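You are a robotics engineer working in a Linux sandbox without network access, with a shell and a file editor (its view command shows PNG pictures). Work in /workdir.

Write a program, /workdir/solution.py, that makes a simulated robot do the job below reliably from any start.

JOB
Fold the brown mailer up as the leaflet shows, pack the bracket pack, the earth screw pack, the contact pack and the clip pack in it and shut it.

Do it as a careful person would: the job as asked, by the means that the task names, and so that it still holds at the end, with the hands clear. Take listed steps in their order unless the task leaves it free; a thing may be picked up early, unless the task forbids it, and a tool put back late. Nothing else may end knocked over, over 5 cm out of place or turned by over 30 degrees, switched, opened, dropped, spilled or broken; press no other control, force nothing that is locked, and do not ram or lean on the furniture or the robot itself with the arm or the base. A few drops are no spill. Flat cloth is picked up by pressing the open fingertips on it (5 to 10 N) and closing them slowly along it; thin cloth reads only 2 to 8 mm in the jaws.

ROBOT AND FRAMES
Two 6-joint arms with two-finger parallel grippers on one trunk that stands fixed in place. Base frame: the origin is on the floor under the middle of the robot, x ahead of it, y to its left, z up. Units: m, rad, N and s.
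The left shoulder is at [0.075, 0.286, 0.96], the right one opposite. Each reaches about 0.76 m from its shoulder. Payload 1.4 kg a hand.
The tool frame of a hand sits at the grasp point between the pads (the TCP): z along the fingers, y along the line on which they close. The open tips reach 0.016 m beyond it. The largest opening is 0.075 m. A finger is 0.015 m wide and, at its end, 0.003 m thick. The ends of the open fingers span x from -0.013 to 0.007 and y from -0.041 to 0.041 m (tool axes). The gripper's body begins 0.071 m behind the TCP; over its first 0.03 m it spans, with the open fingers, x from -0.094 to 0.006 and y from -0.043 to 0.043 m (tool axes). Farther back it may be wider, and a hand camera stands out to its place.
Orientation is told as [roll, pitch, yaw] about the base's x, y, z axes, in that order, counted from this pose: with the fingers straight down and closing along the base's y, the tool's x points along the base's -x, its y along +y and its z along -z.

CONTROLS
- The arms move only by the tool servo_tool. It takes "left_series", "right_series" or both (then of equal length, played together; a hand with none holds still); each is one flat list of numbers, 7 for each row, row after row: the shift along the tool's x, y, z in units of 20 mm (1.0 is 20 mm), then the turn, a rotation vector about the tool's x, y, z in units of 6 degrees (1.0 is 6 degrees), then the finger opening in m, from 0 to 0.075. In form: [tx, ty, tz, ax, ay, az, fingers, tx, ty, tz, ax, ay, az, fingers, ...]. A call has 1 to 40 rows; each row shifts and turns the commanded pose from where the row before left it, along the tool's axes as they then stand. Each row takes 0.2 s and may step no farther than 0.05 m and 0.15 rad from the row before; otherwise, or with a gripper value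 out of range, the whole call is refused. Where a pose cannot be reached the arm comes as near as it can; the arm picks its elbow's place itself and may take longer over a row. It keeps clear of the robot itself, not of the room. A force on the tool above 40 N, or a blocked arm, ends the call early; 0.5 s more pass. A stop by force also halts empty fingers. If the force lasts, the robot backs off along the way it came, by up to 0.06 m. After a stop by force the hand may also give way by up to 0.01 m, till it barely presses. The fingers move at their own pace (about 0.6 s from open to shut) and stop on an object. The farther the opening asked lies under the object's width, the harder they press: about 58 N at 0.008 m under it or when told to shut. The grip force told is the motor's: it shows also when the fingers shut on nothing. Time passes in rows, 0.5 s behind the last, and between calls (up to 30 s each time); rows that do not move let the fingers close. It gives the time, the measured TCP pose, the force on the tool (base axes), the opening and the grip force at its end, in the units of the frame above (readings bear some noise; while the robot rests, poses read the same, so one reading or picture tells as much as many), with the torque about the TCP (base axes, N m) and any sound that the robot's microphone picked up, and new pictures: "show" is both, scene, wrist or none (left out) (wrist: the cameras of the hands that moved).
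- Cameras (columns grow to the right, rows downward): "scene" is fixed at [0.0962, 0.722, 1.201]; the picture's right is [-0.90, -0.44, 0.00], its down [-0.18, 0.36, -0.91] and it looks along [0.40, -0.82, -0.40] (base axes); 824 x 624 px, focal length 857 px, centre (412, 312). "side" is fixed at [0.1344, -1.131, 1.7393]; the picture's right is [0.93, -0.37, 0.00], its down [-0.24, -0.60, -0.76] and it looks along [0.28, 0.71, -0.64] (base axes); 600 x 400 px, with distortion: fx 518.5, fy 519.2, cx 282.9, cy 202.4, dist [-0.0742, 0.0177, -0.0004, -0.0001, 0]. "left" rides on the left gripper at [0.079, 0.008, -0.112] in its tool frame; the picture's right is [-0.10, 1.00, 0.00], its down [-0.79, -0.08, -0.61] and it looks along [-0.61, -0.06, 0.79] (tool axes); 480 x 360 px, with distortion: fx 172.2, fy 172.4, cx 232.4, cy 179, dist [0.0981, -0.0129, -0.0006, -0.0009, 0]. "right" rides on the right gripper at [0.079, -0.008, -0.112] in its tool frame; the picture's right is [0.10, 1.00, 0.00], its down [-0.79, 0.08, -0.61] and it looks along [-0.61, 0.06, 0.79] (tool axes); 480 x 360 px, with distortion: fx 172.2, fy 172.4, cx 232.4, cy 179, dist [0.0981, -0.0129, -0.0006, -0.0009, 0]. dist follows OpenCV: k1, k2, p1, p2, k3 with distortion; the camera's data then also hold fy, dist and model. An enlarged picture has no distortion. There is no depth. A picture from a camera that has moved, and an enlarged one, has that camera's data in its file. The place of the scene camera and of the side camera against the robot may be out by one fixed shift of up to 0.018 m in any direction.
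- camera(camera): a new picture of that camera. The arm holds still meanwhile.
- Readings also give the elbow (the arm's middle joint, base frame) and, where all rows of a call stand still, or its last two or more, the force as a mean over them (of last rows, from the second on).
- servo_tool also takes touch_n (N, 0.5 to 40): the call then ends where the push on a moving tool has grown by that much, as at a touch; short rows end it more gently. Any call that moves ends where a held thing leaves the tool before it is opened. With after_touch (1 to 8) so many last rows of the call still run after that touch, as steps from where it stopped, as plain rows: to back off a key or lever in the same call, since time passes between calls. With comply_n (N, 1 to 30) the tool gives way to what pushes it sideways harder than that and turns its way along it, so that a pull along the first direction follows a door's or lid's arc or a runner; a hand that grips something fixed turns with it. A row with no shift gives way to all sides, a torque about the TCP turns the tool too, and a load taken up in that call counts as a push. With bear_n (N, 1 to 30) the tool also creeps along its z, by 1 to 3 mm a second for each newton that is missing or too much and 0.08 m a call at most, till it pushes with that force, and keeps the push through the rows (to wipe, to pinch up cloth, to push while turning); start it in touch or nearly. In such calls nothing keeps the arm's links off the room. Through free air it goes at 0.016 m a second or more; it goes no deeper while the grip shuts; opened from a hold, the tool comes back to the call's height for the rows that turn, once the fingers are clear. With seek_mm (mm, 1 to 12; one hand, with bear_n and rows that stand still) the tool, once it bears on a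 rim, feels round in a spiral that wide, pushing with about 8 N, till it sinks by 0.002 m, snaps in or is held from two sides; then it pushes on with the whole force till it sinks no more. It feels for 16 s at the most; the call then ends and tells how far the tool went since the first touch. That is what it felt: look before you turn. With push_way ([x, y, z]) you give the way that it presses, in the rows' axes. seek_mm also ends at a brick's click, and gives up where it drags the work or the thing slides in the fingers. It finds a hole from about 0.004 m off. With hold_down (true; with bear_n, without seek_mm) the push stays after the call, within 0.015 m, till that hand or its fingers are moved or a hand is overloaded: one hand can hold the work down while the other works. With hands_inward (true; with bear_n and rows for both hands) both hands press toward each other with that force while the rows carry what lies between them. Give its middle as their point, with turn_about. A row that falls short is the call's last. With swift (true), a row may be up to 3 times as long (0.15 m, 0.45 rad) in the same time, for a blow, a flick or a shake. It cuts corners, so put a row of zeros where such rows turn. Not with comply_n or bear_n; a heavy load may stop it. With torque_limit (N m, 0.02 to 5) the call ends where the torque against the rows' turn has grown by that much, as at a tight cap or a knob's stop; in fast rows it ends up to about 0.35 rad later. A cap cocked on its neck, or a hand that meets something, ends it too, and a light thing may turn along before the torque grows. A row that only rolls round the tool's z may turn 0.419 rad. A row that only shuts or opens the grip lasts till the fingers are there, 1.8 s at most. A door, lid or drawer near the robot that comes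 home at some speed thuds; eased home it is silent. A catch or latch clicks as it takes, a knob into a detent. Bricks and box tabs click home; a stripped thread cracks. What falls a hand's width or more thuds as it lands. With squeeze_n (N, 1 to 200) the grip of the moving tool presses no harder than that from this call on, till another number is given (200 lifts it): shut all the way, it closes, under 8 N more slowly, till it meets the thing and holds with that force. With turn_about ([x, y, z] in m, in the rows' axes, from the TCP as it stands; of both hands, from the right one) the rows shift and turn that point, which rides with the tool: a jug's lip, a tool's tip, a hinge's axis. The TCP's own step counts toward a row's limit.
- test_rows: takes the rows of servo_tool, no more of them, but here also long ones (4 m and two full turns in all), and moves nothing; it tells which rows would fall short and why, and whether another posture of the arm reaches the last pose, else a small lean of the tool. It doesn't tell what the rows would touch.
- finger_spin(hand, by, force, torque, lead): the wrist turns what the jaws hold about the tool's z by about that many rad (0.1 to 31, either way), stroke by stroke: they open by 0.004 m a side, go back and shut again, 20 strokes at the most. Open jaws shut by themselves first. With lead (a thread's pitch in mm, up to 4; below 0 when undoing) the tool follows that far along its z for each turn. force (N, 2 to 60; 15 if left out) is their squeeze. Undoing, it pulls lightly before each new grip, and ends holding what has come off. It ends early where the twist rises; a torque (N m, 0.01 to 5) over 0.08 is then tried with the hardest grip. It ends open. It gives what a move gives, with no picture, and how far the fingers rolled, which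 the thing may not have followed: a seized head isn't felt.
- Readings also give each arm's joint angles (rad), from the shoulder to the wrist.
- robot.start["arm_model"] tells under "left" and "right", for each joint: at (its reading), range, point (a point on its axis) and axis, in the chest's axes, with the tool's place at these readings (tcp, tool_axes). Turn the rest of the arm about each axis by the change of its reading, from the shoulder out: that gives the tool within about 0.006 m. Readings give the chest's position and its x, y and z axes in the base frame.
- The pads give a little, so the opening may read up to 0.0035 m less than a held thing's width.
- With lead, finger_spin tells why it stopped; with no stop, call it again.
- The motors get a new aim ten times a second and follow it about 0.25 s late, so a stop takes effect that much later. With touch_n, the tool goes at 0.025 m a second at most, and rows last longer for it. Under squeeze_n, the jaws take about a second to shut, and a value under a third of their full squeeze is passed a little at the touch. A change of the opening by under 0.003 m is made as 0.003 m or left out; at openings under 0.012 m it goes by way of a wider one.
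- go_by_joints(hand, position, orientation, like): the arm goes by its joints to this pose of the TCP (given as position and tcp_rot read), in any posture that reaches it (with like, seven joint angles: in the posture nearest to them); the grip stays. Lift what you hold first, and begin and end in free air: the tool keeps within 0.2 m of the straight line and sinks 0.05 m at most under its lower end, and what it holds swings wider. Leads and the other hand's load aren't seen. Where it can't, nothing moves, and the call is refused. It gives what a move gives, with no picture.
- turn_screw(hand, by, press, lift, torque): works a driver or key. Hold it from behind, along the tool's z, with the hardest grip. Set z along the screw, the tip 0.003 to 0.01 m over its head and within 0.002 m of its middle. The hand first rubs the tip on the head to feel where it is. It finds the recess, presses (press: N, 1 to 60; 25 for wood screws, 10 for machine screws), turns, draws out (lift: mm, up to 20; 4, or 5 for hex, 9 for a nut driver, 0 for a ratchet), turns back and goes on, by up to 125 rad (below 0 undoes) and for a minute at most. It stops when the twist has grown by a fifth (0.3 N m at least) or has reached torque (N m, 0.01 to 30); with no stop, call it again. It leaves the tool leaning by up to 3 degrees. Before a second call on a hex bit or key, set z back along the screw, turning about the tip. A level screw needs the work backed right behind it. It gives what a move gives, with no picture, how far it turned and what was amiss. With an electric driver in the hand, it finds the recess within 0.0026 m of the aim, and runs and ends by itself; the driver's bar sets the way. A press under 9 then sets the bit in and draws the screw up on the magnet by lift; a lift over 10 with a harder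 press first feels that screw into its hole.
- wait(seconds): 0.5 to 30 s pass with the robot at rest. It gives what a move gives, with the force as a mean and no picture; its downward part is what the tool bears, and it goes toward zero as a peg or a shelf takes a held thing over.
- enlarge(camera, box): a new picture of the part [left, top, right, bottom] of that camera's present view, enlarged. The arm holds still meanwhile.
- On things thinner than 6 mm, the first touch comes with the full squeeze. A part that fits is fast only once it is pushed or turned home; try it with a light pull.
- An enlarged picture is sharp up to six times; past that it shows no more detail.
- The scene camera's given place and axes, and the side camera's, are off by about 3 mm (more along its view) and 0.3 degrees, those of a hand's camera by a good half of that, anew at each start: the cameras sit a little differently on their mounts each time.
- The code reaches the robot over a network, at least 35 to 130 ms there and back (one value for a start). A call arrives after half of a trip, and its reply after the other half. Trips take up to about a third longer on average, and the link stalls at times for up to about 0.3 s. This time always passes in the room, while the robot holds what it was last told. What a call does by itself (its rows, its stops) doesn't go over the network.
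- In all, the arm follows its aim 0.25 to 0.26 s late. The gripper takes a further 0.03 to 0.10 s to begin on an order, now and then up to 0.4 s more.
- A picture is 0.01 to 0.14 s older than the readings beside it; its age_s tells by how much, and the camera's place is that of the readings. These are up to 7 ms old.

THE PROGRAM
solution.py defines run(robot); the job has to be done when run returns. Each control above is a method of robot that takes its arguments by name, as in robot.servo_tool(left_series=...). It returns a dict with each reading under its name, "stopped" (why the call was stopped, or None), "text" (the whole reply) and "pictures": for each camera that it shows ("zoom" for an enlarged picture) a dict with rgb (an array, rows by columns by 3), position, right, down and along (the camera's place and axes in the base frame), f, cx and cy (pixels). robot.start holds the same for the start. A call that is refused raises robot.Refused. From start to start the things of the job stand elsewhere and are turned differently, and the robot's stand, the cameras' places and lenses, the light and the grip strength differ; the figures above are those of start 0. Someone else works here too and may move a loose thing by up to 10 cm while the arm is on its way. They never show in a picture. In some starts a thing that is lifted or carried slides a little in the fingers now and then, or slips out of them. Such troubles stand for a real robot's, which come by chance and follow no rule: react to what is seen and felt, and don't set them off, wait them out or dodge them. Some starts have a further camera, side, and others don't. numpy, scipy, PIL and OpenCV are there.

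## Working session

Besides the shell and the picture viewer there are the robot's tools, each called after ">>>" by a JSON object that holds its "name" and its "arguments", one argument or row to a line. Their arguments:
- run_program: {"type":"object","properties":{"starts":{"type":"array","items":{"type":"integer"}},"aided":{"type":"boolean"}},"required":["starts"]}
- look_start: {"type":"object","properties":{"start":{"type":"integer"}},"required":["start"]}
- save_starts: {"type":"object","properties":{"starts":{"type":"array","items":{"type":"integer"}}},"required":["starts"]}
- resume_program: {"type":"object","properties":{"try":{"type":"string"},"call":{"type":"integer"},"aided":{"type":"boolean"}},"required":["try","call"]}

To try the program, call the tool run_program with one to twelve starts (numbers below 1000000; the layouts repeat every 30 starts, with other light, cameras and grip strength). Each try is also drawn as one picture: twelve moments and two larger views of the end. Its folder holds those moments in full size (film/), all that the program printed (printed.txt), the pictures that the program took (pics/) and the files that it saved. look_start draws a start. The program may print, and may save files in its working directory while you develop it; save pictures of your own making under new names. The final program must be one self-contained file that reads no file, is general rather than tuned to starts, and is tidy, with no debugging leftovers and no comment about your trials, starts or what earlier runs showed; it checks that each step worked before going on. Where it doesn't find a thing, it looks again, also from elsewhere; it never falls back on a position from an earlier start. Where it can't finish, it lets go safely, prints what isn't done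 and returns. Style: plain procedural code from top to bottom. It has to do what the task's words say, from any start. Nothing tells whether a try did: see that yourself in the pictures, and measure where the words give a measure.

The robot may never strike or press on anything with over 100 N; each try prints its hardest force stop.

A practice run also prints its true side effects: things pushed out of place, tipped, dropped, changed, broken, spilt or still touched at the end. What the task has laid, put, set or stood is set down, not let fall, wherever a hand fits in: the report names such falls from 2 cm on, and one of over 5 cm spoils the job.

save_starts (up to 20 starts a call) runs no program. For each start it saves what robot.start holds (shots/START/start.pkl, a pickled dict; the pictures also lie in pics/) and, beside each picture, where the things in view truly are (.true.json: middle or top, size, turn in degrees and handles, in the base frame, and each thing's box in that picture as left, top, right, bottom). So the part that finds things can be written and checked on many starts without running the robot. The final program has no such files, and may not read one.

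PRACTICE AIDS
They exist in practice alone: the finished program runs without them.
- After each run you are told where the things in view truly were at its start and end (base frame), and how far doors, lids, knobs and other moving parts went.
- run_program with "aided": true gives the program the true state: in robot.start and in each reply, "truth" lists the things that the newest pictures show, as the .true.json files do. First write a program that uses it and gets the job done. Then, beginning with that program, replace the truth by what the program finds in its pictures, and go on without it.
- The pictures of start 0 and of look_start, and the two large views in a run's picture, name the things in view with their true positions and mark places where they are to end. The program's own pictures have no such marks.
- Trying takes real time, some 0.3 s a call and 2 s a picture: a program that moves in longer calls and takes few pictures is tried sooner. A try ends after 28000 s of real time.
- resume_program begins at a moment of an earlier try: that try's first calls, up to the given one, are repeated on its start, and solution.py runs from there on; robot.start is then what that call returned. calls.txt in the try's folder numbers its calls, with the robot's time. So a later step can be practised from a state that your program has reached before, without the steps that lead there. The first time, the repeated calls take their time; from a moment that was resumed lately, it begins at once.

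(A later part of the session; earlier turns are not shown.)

View /tmp/m0.png

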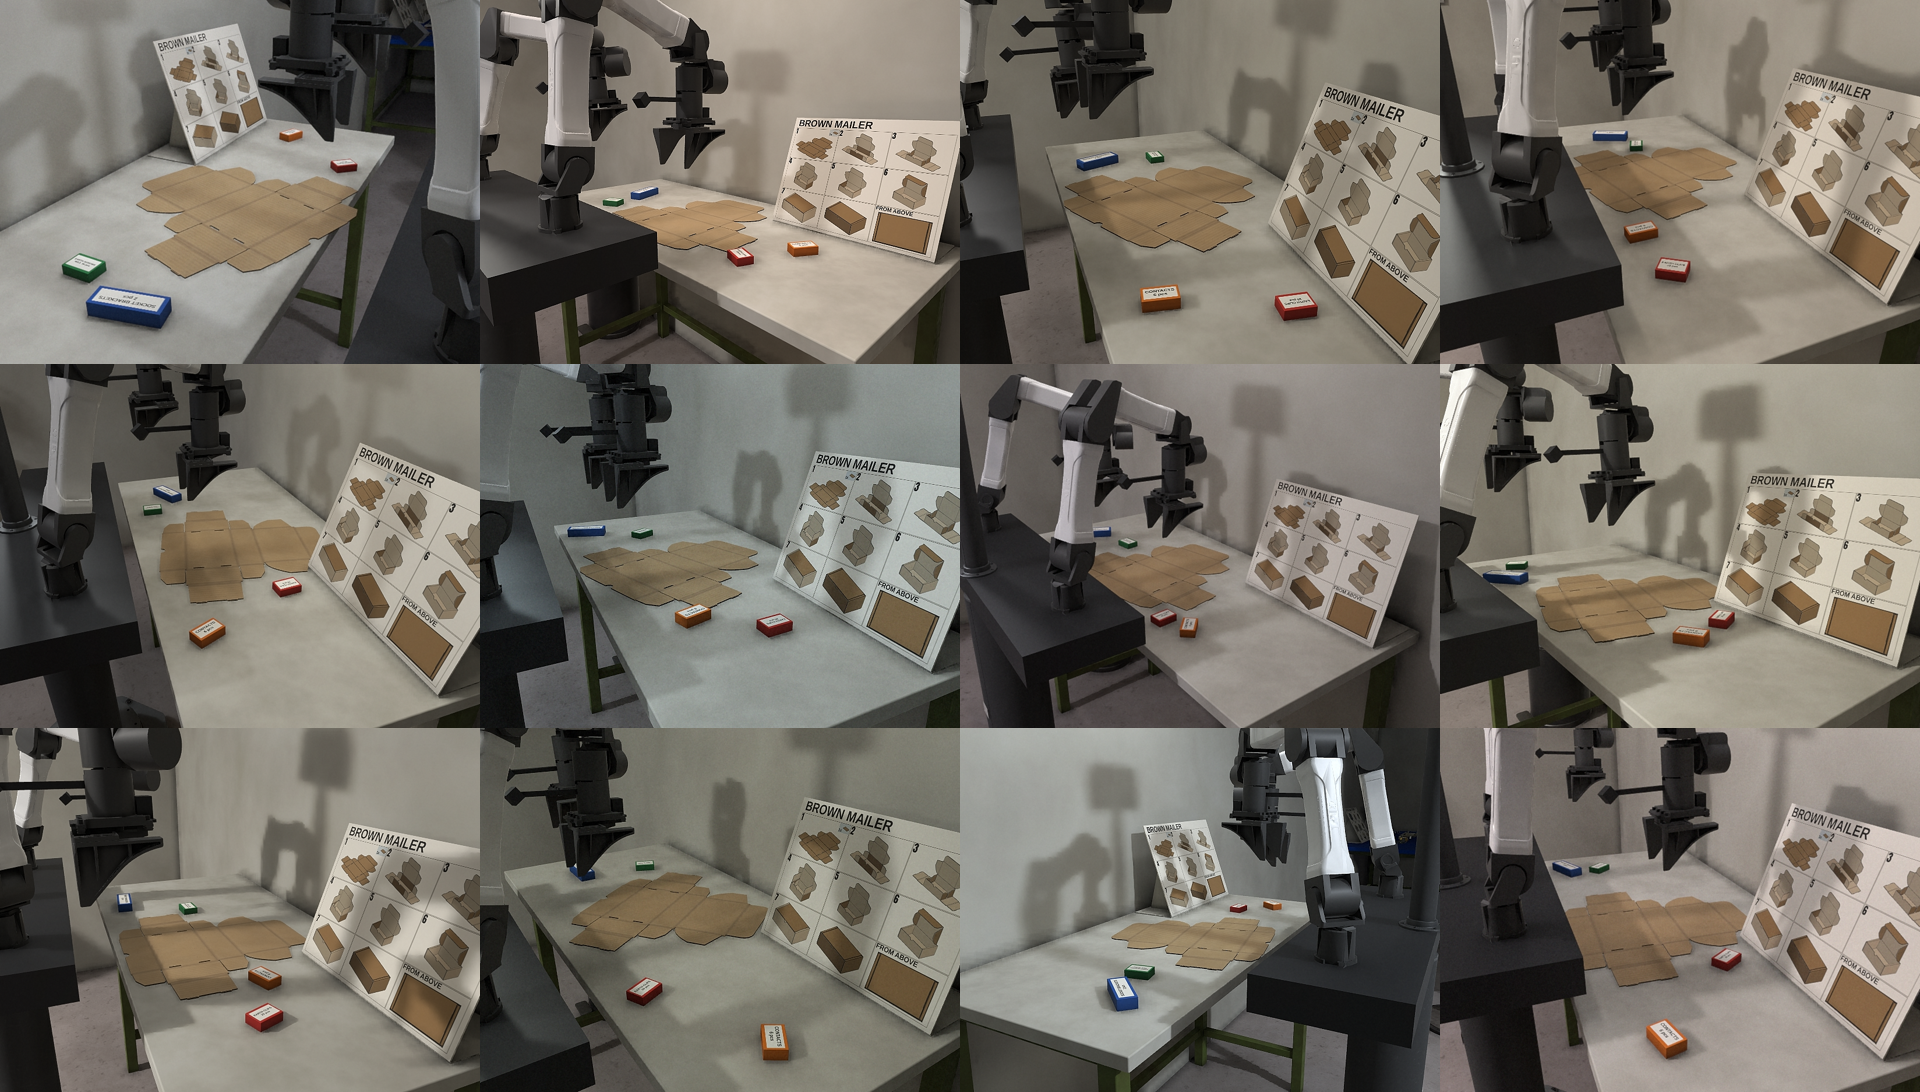

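View /tmp/m1.png

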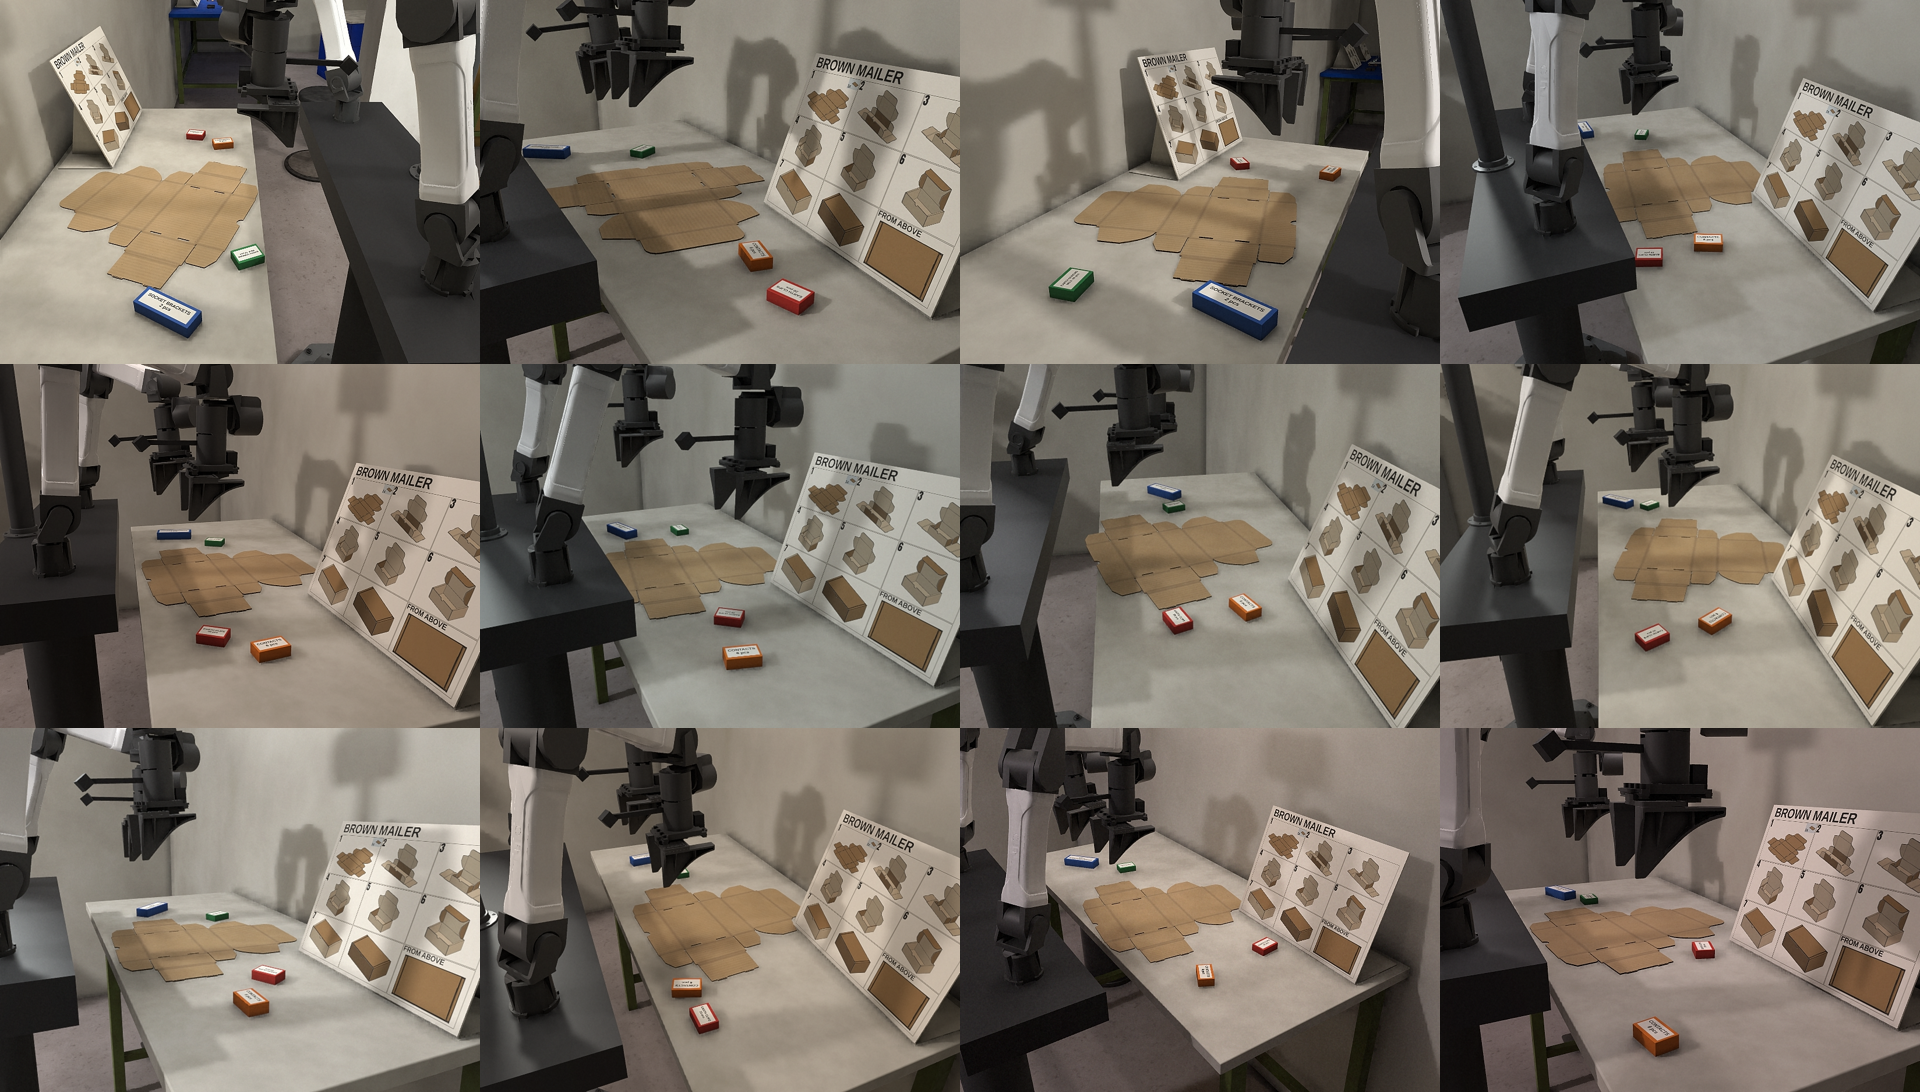

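```bash
cd /workdir; cat > solution.py <<'E'
import numpy as np
from PIL import Image
def run(robot):
    print({k:v for k,v in robot.start.items() if k in ('truth',)})
    for i,box in enumerate([[520,190,824,470],[530,215,700,330],[660,215,824,330],[520,270,680,390],[660,280,824,400],[510,320,680,440],[640,330,824,460]]):
        r=robot.enlarge(camera='scene',box=box)
        z=r['pictures']['zoom']
        print(z['rgb'].shape, {k:v for k,v in z.items() if k!='rgb'})
    print(r['text'])
E
```

```text
(no output)
```

>>> {"name": "run_program", "arguments": {
  "starts": [1],
  "aided": true
}}

```text
start 1: the program ran to its end; ended at 1 s after 7 calls; force stops 0; side effects: none; picture: runs/003_start1/film.png
truly, at the start (base frame, m): brown mailer middle [0.43, -0.133, 0.741], turned -86.0 degrees; bracket pack middle [0.555, 0.217, 0.752], turned 19.0 degrees; brown mailer inside top [0.434, -0.133, 0.743], turned -86.0 degrees; earth screw pack middle [0.413, 0.189, 0.749], turned -63.0 degrees; contact pack middle [0.507, -0.487, 0.75], turned -32.0 degrees; clip pack middle [0.376, -0.421, 0.749], turned -112.0 degrees; brown mailer right front ear middle [0.347, -0.266, 0.741], turned to -0.0 degrees (shut 90.0, open 0.0); brown mailer right outer wall middle [0.439, -0.268, 0.741], turned to 0.0 degrees (shut 90.0, open 0.0); brown mailer right wall top middle [0.441, -0.302, 0.741], turned to 0.0 degrees (shut 90.0, open 0.0); brown mailer right inner wall middle [0.443, -0.337, 0.741], turned to 0.0 degrees (shut 90.0, open 0.0); brown mailer front wall middle [0.338, -0.139, 0.741], turned to 0.0 degrees (shut 90.0, open 0.0); brown mailer left front ear middle [0.331, -0.012, 0.741], turned to -0.0 degrees (shut 90.0,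 open 0.0); brown mailer left wall top middle [0.42, 0.037, 0.741], turned to 0.0 degrees (shut 90.0, open 0.0); brown mailer left outer wall middle [0.422, 0.002, 0.741], turned to 0.0 degrees (shut 90.0, open 0.0); brown mailer left inner wall middle [0.418, 0.071, 0.741], turned to 0.0 degrees (shut 90.0, open 0.0); brown mailer right back ear middle [0.53, -0.254, 0.741], turned to 0.0 degrees (shut 90.0, open 0.0)
truly, at the end (base frame, m): brown mailer middle [0.43, -0.133, 0.741], turned -86.0 degrees; bracket pack middle [0.555, 0.217, 0.752], turned 19.0 degrees; brown mailer inside top [0.434, -0.133, 0.743], turned -86.0 degrees; earth screw pack middle [0.413, 0.189, 0.749], turned -63.0 degrees; contact pack middle [0.507, -0.487, 0.75], turned -32.0 degrees; clip pack middle [0.376, -0.421, 0.749], turned -112.0 degrees; brown mailer right front ear middle [0.347, -0.266, 0.741], turned to -0.0 degrees (shut 90.0, open 0.0); brown mailer right outer wall middle [0.439, -0.268, 0.741], turned to 0.0 degrees (shut 90.0, open 0.0); brown mailer right wall top middle [0.441, -0.302, 0.741], turned to 0.0 degrees (shut 90.0, open 0.0); brown mailer right inner wall middle [0.443, -0.337, 0.741], turned to 0.0 degrees (shut 90.0, open 0.0); brown mailer front wall middle [0.338, -0.139, 0.741], turned to 0.0 degrees (shut 90.0, open 0.0); brown mailer left front ear middle [0.331, -0.012, 0.741], turned to -0.0 degrees (shut 90.0, open 0.0); brown mailer left wall top middle [0.42, 0.037, 0.741], turned to 0.0 degrees (shut 90.0, open 0.0); brown mailer left outer wall middle [0.422, 0.002, 0.741], turned to 0.0 degrees (shut 90.0, open 0.0); brown mailer left inner wall middle [0.418, 0.071, 0.741], turned to 0.0 degrees (shut 90.0, open 0.0); brown mailer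 right back ear middle [0.53, -0.254, 0.741], turned to 0.0 degrees (shut 90.0, open 0.0)
truly, parts that move: brown mailer right front ear turns from 90 (shut) to 0 (open) degrees: -0 at the start, -0 to -0 on the way, -0 at the end; brown mailer right outer wall turns from 90 (shut) to 0 (open) degrees: 0 at the start, 0 to 0 on the way, 0 at the end; brown mailer right wall top turns from 90 (shut) to 0 (open) degrees: 0 at the start, 0 to 0 on the way, 0 at the end; brown mailer right inner wall turns from 90 (shut) to 0 (open) degrees: 0 at the start, 0 to 0 on the way, 0 at the end; brown mailer front wall turns from 90 (shut) to 0 (open) degrees: 0 at the start, 0 to 0 on the way, 0 at the end; brown mailer left front ear turns from 90 (shut) to 0 (open) degrees: -0 at the start, -0 to -0 on the way, -0 at the end; brown mailer left wall top turns from 90 (shut) to 0 (open) degrees: 0 at the start, 0 to 0 on the way, 0 at the end; brown mailer left outer wall turns from 90 (shut) to 0 (open) degrees: 0 at the start, 0 to 0 on the way, 0 at the end
, 'now': 0.0, 'shut_open': [90.0, 0.0]}, {'name': 'brown mailer left outer wall', 'centre': [0.422, 0.002, 0.741], 'moves': 'turns', 'axis': [1.0, 0.06, 0.0], 'pivot': [0.424, -0.03, 0.741], 'now': 0.0, 'shut_open': [90.0, 0.0]}, {'name': 'brown mailer left inner wall', 'centre': [0.418, 0.071, 0.741], 'handles': [[0.416, 0.094, 0.741]], 'moves': 'turns', 'axis': [1.0, 0.06, 0.0], 'pivot': [0.42, 0.04, 0.741], 'now': 0.0, 'shut_open': [90.0, 0.0]}, {'name': 'brown mailer right back ear', 'centre': [0.53, -0.254, 0.741], 'handles': [[0.527, -0.277, 0.741]], 'moves': 'turns', 'axis': [-1.0, -0.06, 0.0], 'pivot': [0.53, -0.227, 0.741], 'now': 0.0, 'shut_open': [90.0, 0.0]}]}
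(624, 824, 3) {'position': array([-0.1644, -0.9183,  1.0682]), 'right': array([ 0.7207, -0.6932,  0.    ]), 'down': array([-0.1369, -0.1423, -0.9803]), 'along': array([ 0.6795,  0.7065, -0.1975]), 'f': 1430.7, 'cx': -94.2, 'cy': 271.9, 'age_s': 0.104}
(624, 824, 3) {'position': array([-0.1644, -0.9183,  1.0682]), 'right': array([ 0.7207, -0.6932,  0.    ]), 'down': array([-0.1369, -0.1423, -0.9803]), 'along': array([ 0.6795,  0.7065, -0.1975]), 'f': 3111.7, 'cx': -572.0, 'cy': 503.5, 'age_s': 0.123}
(624, 824, 3) {'position': array([-0.1644, -0.9183,  1.0682]), 'right': array([ 0.7207, -0.6932,  0.    ]), 'down': array([-0.1369, -0.1423, -0.9803]), 'along': array([ 0.6795,  0.7065, -0.1975]), 'f': 3225.6, 'cx': -1246.0, 'cy': 510.5, 'age_s': 0.106}
(624, 824, 3) {'position': array([-0.1644, -0.9183,  1.0682]), 'right': array([ 0.7207, -0.6932,  0.    ]), 'down': array([-0.1369, -0.1423, -0.9803]), 'along': array([ 0.6795,  0.7065, -0.1975]), 'f': 3306.2, 'cx': -556.2, 'cy': 219.3, 'age_s': 0.112}
(624, 824, 3) {'position': array([-0.1644, -0.9183,  1.0682]), 'right': array([ 0.7207, -0.6932,  0.    ]), 'down': array([-0.1369, -0.1423, -0.9803]), 'along': array([ 0.6795,  0.7065, -0.1975]), 'f': 3225.6, 'cx': -1246.0, 'cy': 171.3, 'age_s': 0.112}
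(624, 824, 3) {'position': array([-0.1644, -0.9183,  1.0682]), 'right': array([ 0.7207, -0.6932,  0.    ]), 'down': array([-0.1369, -0.1423, -0.9803]), 'along': array([ 0.6795,  0.7065, -0.1975]), 'f': 3111.7, 'cx': -475.0, 'cy': -17.6, 'age_s': 0.098}
(624, 824, 3) {'position': array([-0.1644, -0.9183,  1.0682]), 'right': array([ 0.7207, -0.6932,  0.    ]), 'down': array([-0.1369, -0.1423, -0.9803]), 'along': array([ 0.6795,  0.7065, -0.1975]), 'f': 2875.0, 'cx': -1021.0, 'cy': -59.7, 'age_s': 0.117}
4.48 times; it has an f, cx and cy of its own
```

```bash
cd /workdir; ls -R runs/003_start1; cat runs/003_start1/calls.txt
```

```text
runs/003_start1:
calls.txt
film
film.png
pics
printed.txt
solution.py

runs/003_start1/film:
00_0s.png
01_0s.png
02_0s.png
03_0s.png
04_0s.png
05_0s.png
06_1s.png
07_1s.png
08_1s.png
09_1s.png
10_1s.png
11_1s.png

runs/003_start1/pics:
000_left.json
000_left.png
000_right.json
000_right.png
000_scene.json
000_scene.png
000_side.json
000_side.png
001_zoom.json
001_zoom.png
002_zoom.json
002_zoom.png
003_zoom.json
003_zoom.png
004_zoom.json
004_zoom.png
005_zoom.json
005_zoom.png
006_zoom.json
006_zoom.png
007_zoom.json
007_zoom.png
1 0.1 s enlarge
2 0.2 s enlarge
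3 0.4 s enlarge
4 0.5 s enlarge
5 0.6 s enlarge
6 0.7 s enlarge
7 0.9 s enlarge
```

View /workdir/runs/003_start1/pics/001_zoom.png

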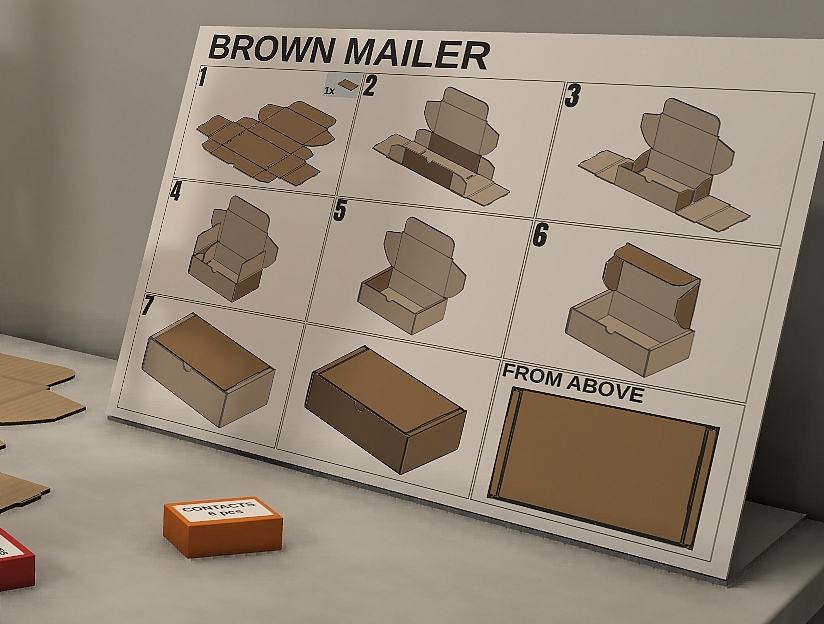

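```bash
cd /workdir; python3 -c "
from PIL import Image
M=Image.new('RGB',(824*2,624*3))
for i in range(6):
    M.paste(Image.open(f'runs/003_start1/pics/00{i+2}_zoom.png'),((i%2)*824,(i//2)*624))
M.save('/tmp/l.png')"
```

```text
(no output)
```

View /tmp/l.png

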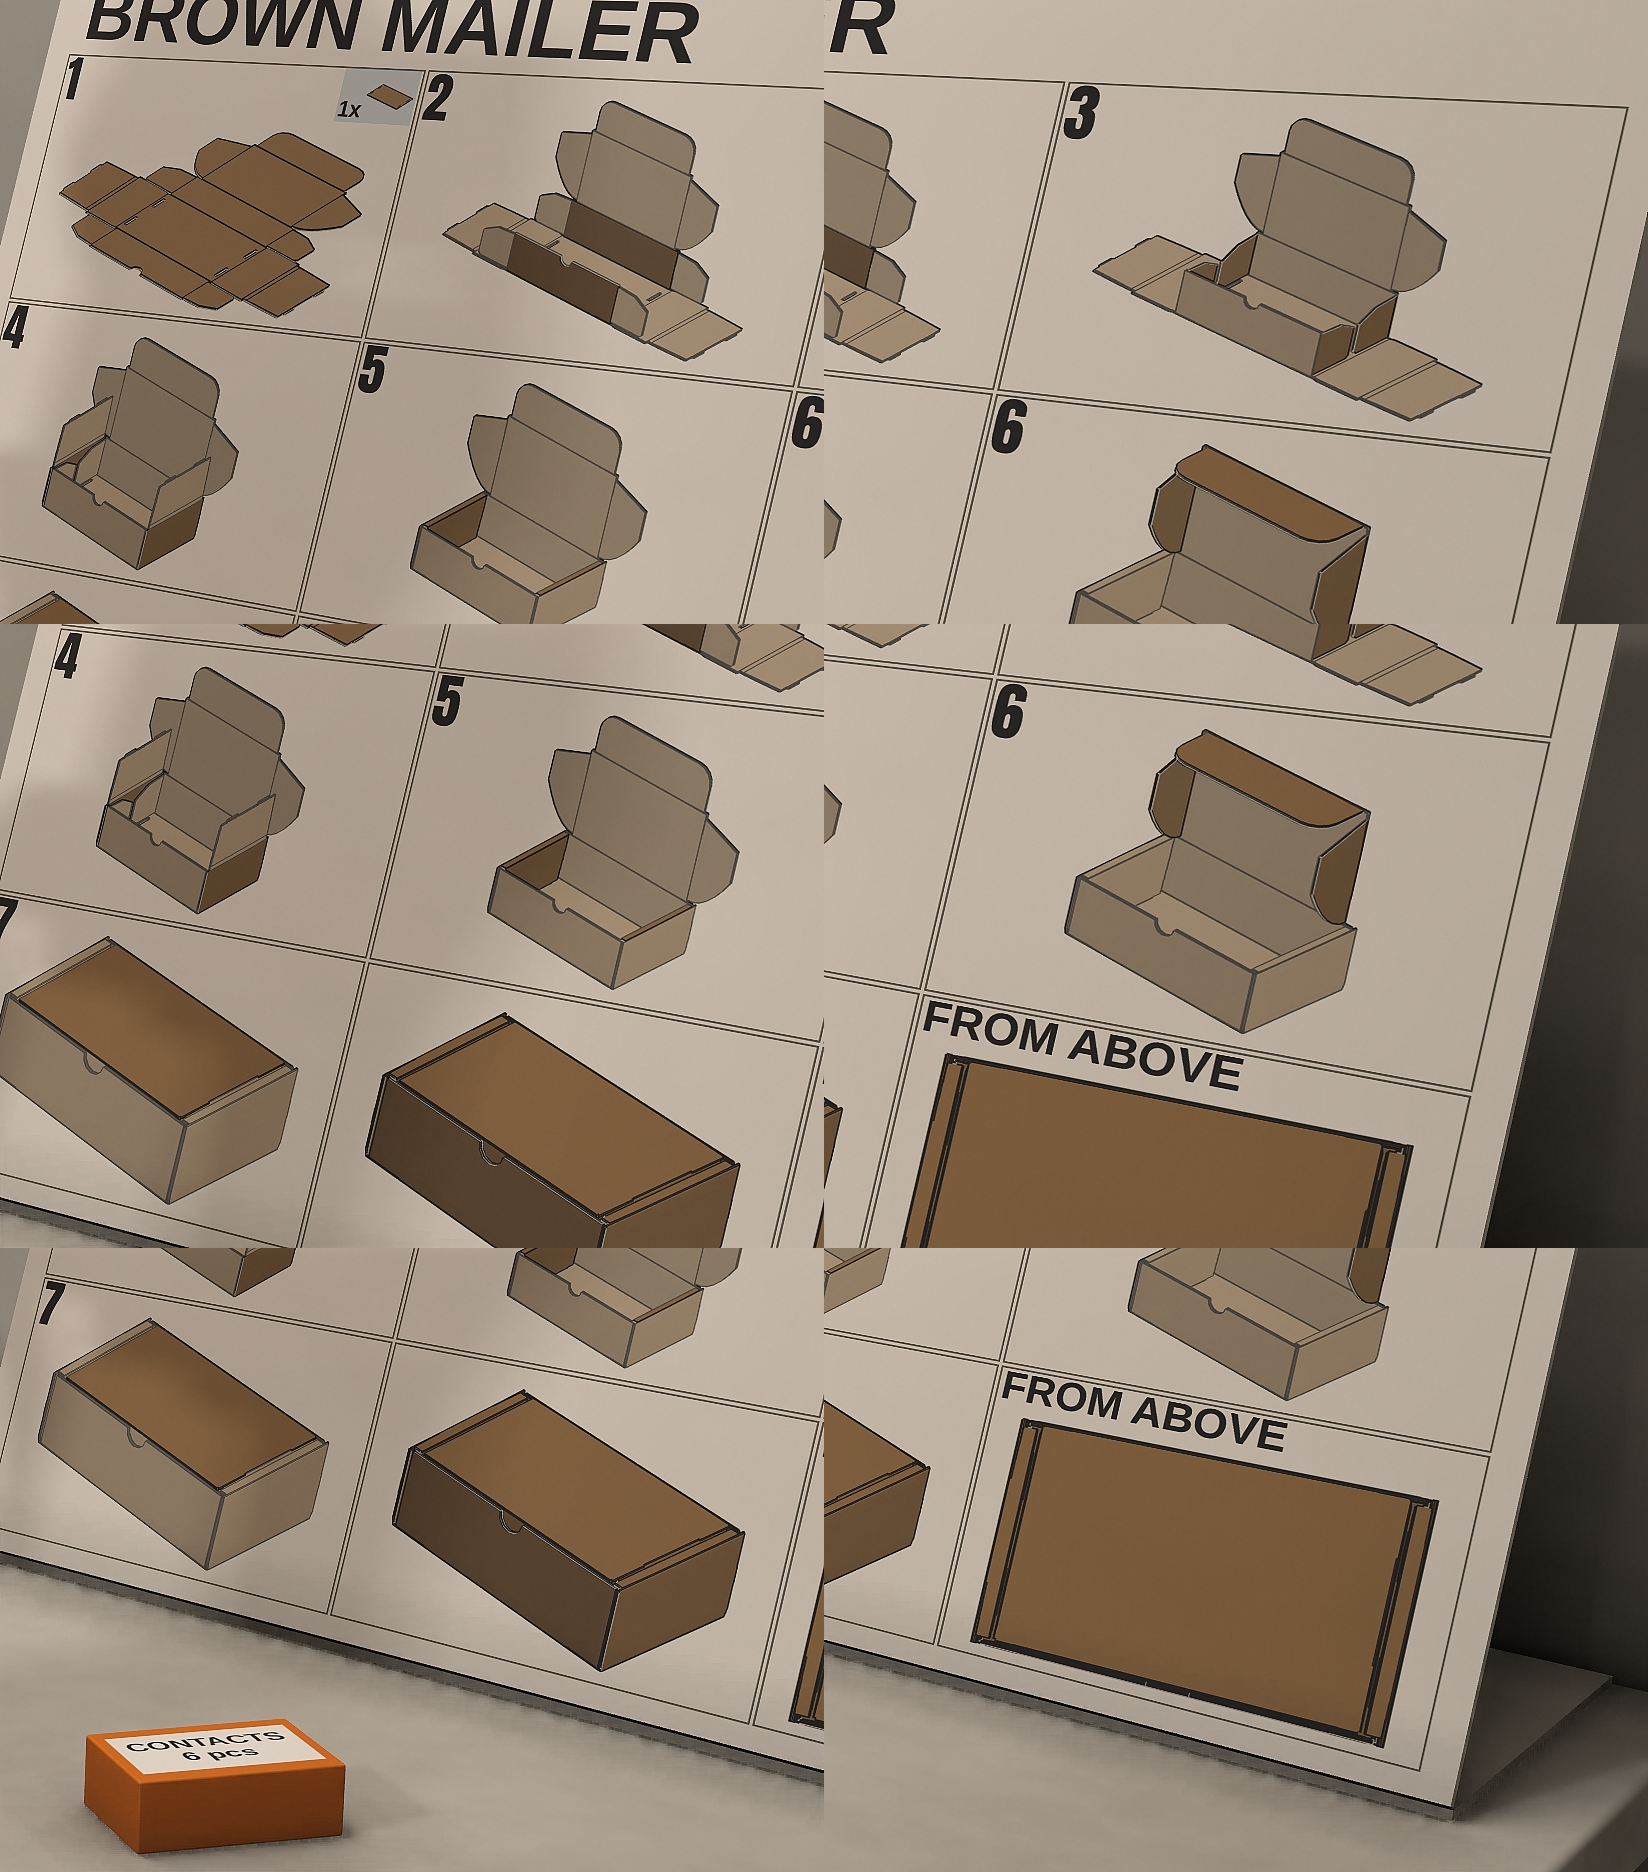

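```bash
cd /workdir; cat > /tmp/geo.py <<'E'
import json,glob,numpy as np,collections
A=collections.defaultdict(lambda:collections.defaultdict(list))
for s in range(30):
    T={}
    for f in glob.glob(f'shots/{s}/pics/*.true.json'):
        for t in json.load(open(f))['things']: T[t['name']]=t
    m=T['brown mailer']; c=np.array(m['centre'])
    l=np.array(T['brown mailer left inner wall']['handles'][0]) if 'brown mailer left inner wall' in T else None
    a=np.radians(m['yaw']+90)
    if l is not None and 'brown mailer right inner wall' in T:
        d=l-np.array(T['brown mailer right inner wall']['handles'][0]); a=np.arctan2(d[1],d[0])-np.pi/2
    R=np.array([[np.cos(a),-np.sin(a),0],[np.sin(a),np.cos(a),0],[0,0,1]])
    for n,t in T.items():
        if 'mailer' in n:
            for k in ('centre','pivot','top'):
                if k in t: A[n][k].append(R.T@(np.array(t[k])-c))
            if 'handles' in t: A[n]['h'].append(R.T@(np.array(t['handles'][0])-c))
            if 'axis' in t: A[n]['axis'].append(R.T@np.array(t['axis'])/1000)
            if 'shut_open' in t: A[n]['so'].append(np.array(t['shut_open'])/1000)
        elif n=='leaflet': print(s,t)
np.set_printoptions(precision=1,suppress=True)
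for n in sorted(A):
    print(n,{k:(len(v),np.round(np.mean(v,0)*1000,1).tolist()) for k,v in A[n].items()})
E
python3 /tmp/geo.py
```

```text
11 {'name': 'leaflet', 'centre': [0.603, -0.46, 0.883], 'size': [0.42, 0.145, 0.287], 'yaw': -91.0, 'tilt': 0, 'foot_top_z': [0.74, 1.027], 'box': [-27, 214, 36, 264]}
17 {'name': 'leaflet', 'centre': [0.599, -0.46, 0.883], 'size': [0.42, 0.145, 0.287], 'yaw': -87.0, 'tilt': 0, 'foot_top_z': [0.74, 1.027], 'box': [-33, 206, 139, 377]}
brown mailer {'centre': (30, [0.0, 0.0, 0.0])}
brown mailer back wall {'centre': (12, [93.1, 0.2, 0.0]), 'pivot': (12, [61.5, -0.1, 0.0]), 'axis': (12, [-0.0, -1.0, 0.0]), 'so': (12, [90.0, 0.0])}
brown mailer front wall {'centre': (28, [-92.7, 0.1, 0.0]), 'pivot': (28, [-61.4, 0.1, 0.0]), 'axis': (28, [0.0, 1.0, 0.0]), 'so': (28, [90.0, 0.0])}
brown mailer inside {'top': (30, [4.1, 0.1, 2.0])}
brown mailer left back ear {'centre': (10, [91.6, 127.4, 0.0]), 'pivot': (10, [93.9, 99.9, 0.0]), 'h': (10, [87.7, 149.3, 0.0]), 'axis': (10, [1.0, 0.0, 0.0]), 'so': (10, [90.0, 0.0])}
brown mailer left front ear {'centre': (27, [-91.5, 127.5, 0.0]), 'pivot': (27, [-93.6, 100.0, 0.0]), 'h': (27, [-87.6, 149.5, 0.0]), 'axis': (27, [1.0, 0.0, 0.0]), 'so': (27, [90.0, 0.0])}
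brown mailer left inner wall {'centre': (23, [0.2, 204.2, 0.0]), 'pivot': (23, [0.1, 173.1, 0.0]), 'h': (23, [0.1, 227.4, 0.0]), 'axis': (23, [1.0, -0.0, 0.0]), 'so': (23, [90.0, 0.0])}
brown mailer left lid wing {'centre': (4, [185.0, 115.8, 0.0]), 'pivot': (4, [182.4, 92.3, 0.0]), 'h': (4, [197.8, 138.3, 0.0]), 'axis': (4, [1.0, 0.0, 0.0]), 'so': (4, [90.0, 0.0])}
brown mailer left outer wall {'centre': (26, [0.1, 135.1, 0.0]), 'pivot': (26, [-0.1, 103.3, 0.0]), 'axis': (26, [1.0, 0.0, 0.0]), 'so': (26, [90.0, 0.0])}
brown mailer left wall top {'centre': (24, [0.1, 170.0, 0.0]), 'pivot': (24, [0.0, 166.3, 0.0]), 'axis': (24, [1.0, -0.0, 0.0]), 'so': (24, [90.0, 0.0])}
brown mailer lid {'centre': (5, [184.3, 0.1, 0.0]), 'pivot': (5, [124.6, -0.1, 0.0]), 'axis': (5, [-0.0, -1.0, 0.0]), 'so': (5, [90.0, 0.0])}
brown mailer right back ear {'centre': (19, [91.8, -127.3, 0.0]), 'pivot': (19, [93.8, -99.8, 0.0]), 'h': (19, [87.9, -149.2, 0.0]), 'axis': (19, [-1.0, 0.0, 0.0]), 'so': (19, [90.0, 0.0])}
brown mailer right front ear {'centre': (27, [-91.7, -127.3, 0.0]), 'pivot': (27, [-93.8, -99.8, 0.0]), 'h': (27, [-87.7, -149.2, 0.0]), 'axis': (27, [-1.0, -0.0, 0.0]), 'so': (27, [90.0, 0.0])}
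brown mailer right inner wall {'centre': (27, [0.0, -204.1, 0.0]), 'pivot': (27, [0.0, -172.9, 0.0]), 'h': (27, [0.1, -227.4, 0.0]), 'axis': (27, [-1.0, -0.0, 0.0]), 'so': (27, [90.0, 0.0])}
brown mailer right lid wing {'centre': (8, [185.6, -115.2, 0.0]), 'pivot': (8, [183.0, -92.0, 0.0]), 'h': (8, [198.5, -137.8, 0.0]), 'axis': (8, [-1.0, -0.0, 0.0]), 'so': (8, [90.0, 0.0])}
brown mailer right outer wall {'centre': (28, [0.2, -134.9, 0.0]), 'pivot': (28, [0.1, -103.2, 0.0]), 'axis': (28, [-1.0, -0.0, 0.0]), 'so': (28, [90.0, 0.0])}
brown mailer right wall top {'centre': (28, [0.0, -169.7, 0.0]), 'pivot': (28, [0.1, -166.2, 0.0]), 'axis': (28, [-1.0, -0.0, 0.0]), 'so': (28, [90.0, 0.0])}
brown mailer tuck flap {'centre': (2, [272.6, 1.5, 0.0]), 'pivot': (2, [244.2, 1.8, 0.0]), 'h': (2, [292.1, 1.5, 0.0]), 'axis': (2, [0.0, -1.0, 0.0]), 'so': (2, [90.0, 0.0])}
```

```bash
cd /workdir; cat > solution.py <<'E'
import numpy as np, os
from PIL import Image
def run(robot):
    print(os.getcwd(), os.listdir('.'))
    for i,box in enumerate([[90,260,460,550],[100,270,270,400],[230,260,460,400],[230,360,460,550],[90,340,300,500],[350,0,650,270]]):
        r=robot.enlarge(camera='scene',box=box)
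    r=robot.enlarge(camera='left',box=[100,100,380,310])
    r=robot.servo_tool(left_series=[0,0,0,0,0,0,0.0]*4,right_series=[0,0,0,0,0,0,0.03]*4,show='both')
    print(r['text'])
    r=robot.enlarge(camera='left',box=[100,100,380,310])
    r=robot.enlarge(camera='scene',box=[350,0,650,270])
E
```

```text
(no output)
```

>>> {"name": "run_program", "arguments": {
  "starts": [12],
  "aided": true
}}

```text
start 12: the program ran to its end; ended at 3 s after 10 calls; force stops 0; side effects: none; picture: runs/004_start12/film.png
truly, at the start (base frame, m): brown mailer middle [0.462, -0.042, 0.741], turned -111.0 degrees; bracket pack middle [0.473, 0.256, 0.752], turned 149.0 degrees; brown mailer inside top [0.466, -0.044, 0.743], turned -111.0 degrees; earth screw pack middle [0.337, 0.121, 0.749], turned 23.0 degrees; contact pack middle [0.392, -0.378, 0.75], turned -168.0 degrees; clip pack middle [0.475, -0.442, 0.749], turned 169.0 degrees; brown mailer front wall middle [0.376, -0.009, 0.741], turned to 0.0 degrees (shut 90.0, open 0.0); brown mailer left front ear middle [0.423, 0.11, 0.741], turned to -0.0 degrees (shut 90.0, open 0.0); brown mailer right front ear middle [0.33, -0.128, 0.741], turned to -0.0 degrees (shut 90.0, open 0.0); brown mailer left outer wall middle [0.511, 0.084, 0.741], turned to 0.0 degrees (shut 90.0, open 0.0); brown mailer right outer wall middle [0.413, -0.168, 0.741], turned to 0.0 degrees (shut 90.0, open 0.0); brown mailer left wall top middle [0.524, 0.116, 0.741], turned to 0.0 degrees (shut 90.0, open 0.0); brown mailer right wall top middle [0.4, -0.201, 0.741], turned to 0.0 degrees (shut 90.0, open 0.0); brown mailer left inner wall middle [0.536, 0.148, 0.741], turned to 0.0 degrees (shut 90.0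, open 0.0); brown mailer right inner wall middle [0.388, -0.233, 0.741], turned to 0.0 degrees (shut 90.0, open 0.0); brown mailer back wall middle [0.549, -0.076, 0.741], turned to -0.0 degrees (shut 90.0, open 0.0)
truly, at the end (base frame, m): brown mailer middle [0.462, -0.042, 0.741], turned -111.0 degrees; bracket pack middle [0.473, 0.256, 0.752], turned 149.0 degrees; brown mailer inside top [0.466, -0.044, 0.743], turned -111.0 degrees; earth screw pack middle [0.337, 0.121, 0.749], turned 23.0 degrees; contact pack middle [0.392, -0.378, 0.75], turned -168.0 degrees; clip pack middle [0.475, -0.442, 0.749], turned 169.0 degrees; brown mailer front wall middle [0.376, -0.009, 0.741], turned to 0.0 degrees (shut 90.0, open 0.0); brown mailer left front ear middle [0.423, 0.11, 0.741], turned to -0.0 degrees (shut 90.0, open 0.0); brown mailer right front ear middle [0.33, -0.128, 0.741], turned to -0.0 degrees (shut 90.0, open 0.0); brown mailer left outer wall middle [0.511, 0.084, 0.741], turned to 0.0 degrees (shut 90.0, open 0.0); brown mailer right outer wall middle [0.413, -0.168, 0.741], turned to 0.0 degrees (shut 90.0, open 0.0); brown mailer left wall top middle [0.524, 0.116, 0.741], turned to 0.0 degrees (shut 90.0, open 0.0); brown mailer right wall top middle [0.4, -0.201, 0.741], turned to 0.0 degrees (shut 90.0, open 0.0); brown mailer left inner wall middle [0.536, 0.148, 0.741], turned to 0.0 degrees (shut 90.0, open 0.0); brown mailer right inner wall middle [0.388, -0.233, 0.741], turned to 0.0 degrees (shut 90.0, open 0.0); brown mailer back wall middle [0.549, -0.076, 0.741], turned to -0.0 degrees (shut 90.0, open 0.0)
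truly, parts that move: brown mailer front wall turns from 90 (shut) to 0 (open) degrees: 0 at the start, 0 to 0 on the way, 0 at the end; brown mailer left front ear turns from 90 (shut) to 0 (open) degrees: -0 at the start, -0 to -0 on the way, -0 at the end; brown mailer right front ear turns from 90 (shut) to 0 (open) degrees: -0 at the start, -0 to -0 on the way, -0 at the end; brown mailer left outer wall turns from 90 (shut) to 0 (open) degrees: 0 at the start, 0 to 0 on the way, 0 at the end; brown mailer right outer wall turns from 90 (shut) to 0 (open) degrees: 0 at the start, 0 to 0 on the way, 0 at the end; brown mailer left wall top turns from 90 (shut) to 0 (open) degrees: 0 at the start, 0 to 0 on the way, 0 at the end; brown mailer right wall top turns from 90 (shut) to 0 (open) degrees: 0 at the start, 0 to 0 on the way, 0 at the end; brown mailer left inner wall turns from 90 (shut) to 0 (open) degrees: 0 at the start, 0 to 0 on the way, 0 at the end
/workdir/runs/004_start12 ['.link', 'solution.py', 'printed.txt', 'pics']
t: 2.4
left_position: [0.2652, 0.0504, 0.9845]
left_tcp_rot: [-0.017, 0.005, -0.014]
left_contact_force: [-0.1, 0.1, 0.4]
left_mean force: [0.07, -0.21, -0.08]
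left_wrist_torque: [0.02, 0.01, 0.01]
left_gripper_width: 0.0
left_grasp_force: 41.6
left_joint angles: [0.78, 0.305, 0.0, 1.456, 1.372, 1.555, 0.764]
left_elbow: [0.1312, 0.2301, 1.2119]
right_position: [0.2818, -0.5728, 0.9519]
right_tcp_rot: [-0.028, -0.009, -0.016]
right_contact_force: [0.1, 0.1, -0.1]
right_mean force: [-0.28, -0.05, -0.1]
right_wrist_torque: [-0.02, -0.02, -0.02]
right_gripper_width: 0.0302
right_grasp_force: 0.0
right_joint angles: [-0.792, 0.401, 0.0, 1.452, 1.264, 1.585, -0.777]
right_elbow: [0.1458, -0.3879, 1.2029]
left joints allow a turn about the tool's z of: [2.967, -1.222]
right joints allow a turn about the tool's z of: [2.967, -1.222]
chest position: [-0.0002, 0.0, 0.9599]
chest axes: [[1.0, 0.0, 0.0], [0.0, 1.0, 0.0], [0.0, 0.0, 1.0]]
```

```bash
cd /workdir; ls runs/004_start12/pics; python3 -c "
from PIL import Image
M=Image.new('RGB',(824*2,624*2))
for i,n in enumerate(['001','006','007','010']):
    M.paste(Image.open(f'runs/004_start12/pics/{n}_zoom.png').resize((824,624)),((i%2)*824,(i//2)*624))
M.save('/tmp/l.png')"
```

```text
000_left.json
000_left.png
000_right.json
000_right.png
000_scene.json
000_scene.png
000_side.json
000_side.png
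001_zoom.json
001_zoom.png
002_zoom.json
002_zoom.png
003_zoom.json
003_zoom.png
004_zoom.json
004_zoom.png
005_zoom.json
005_zoom.png
006_zoom.json
006_zoom.png
007_zoom.json
007_zoom.png
008_left.json
008_left.png
008_right.json
008_right.png
008_scene.json
008_scene.png
009_zoom.json
009_zoom.png
010_zoom.json
010_zoom.png
```

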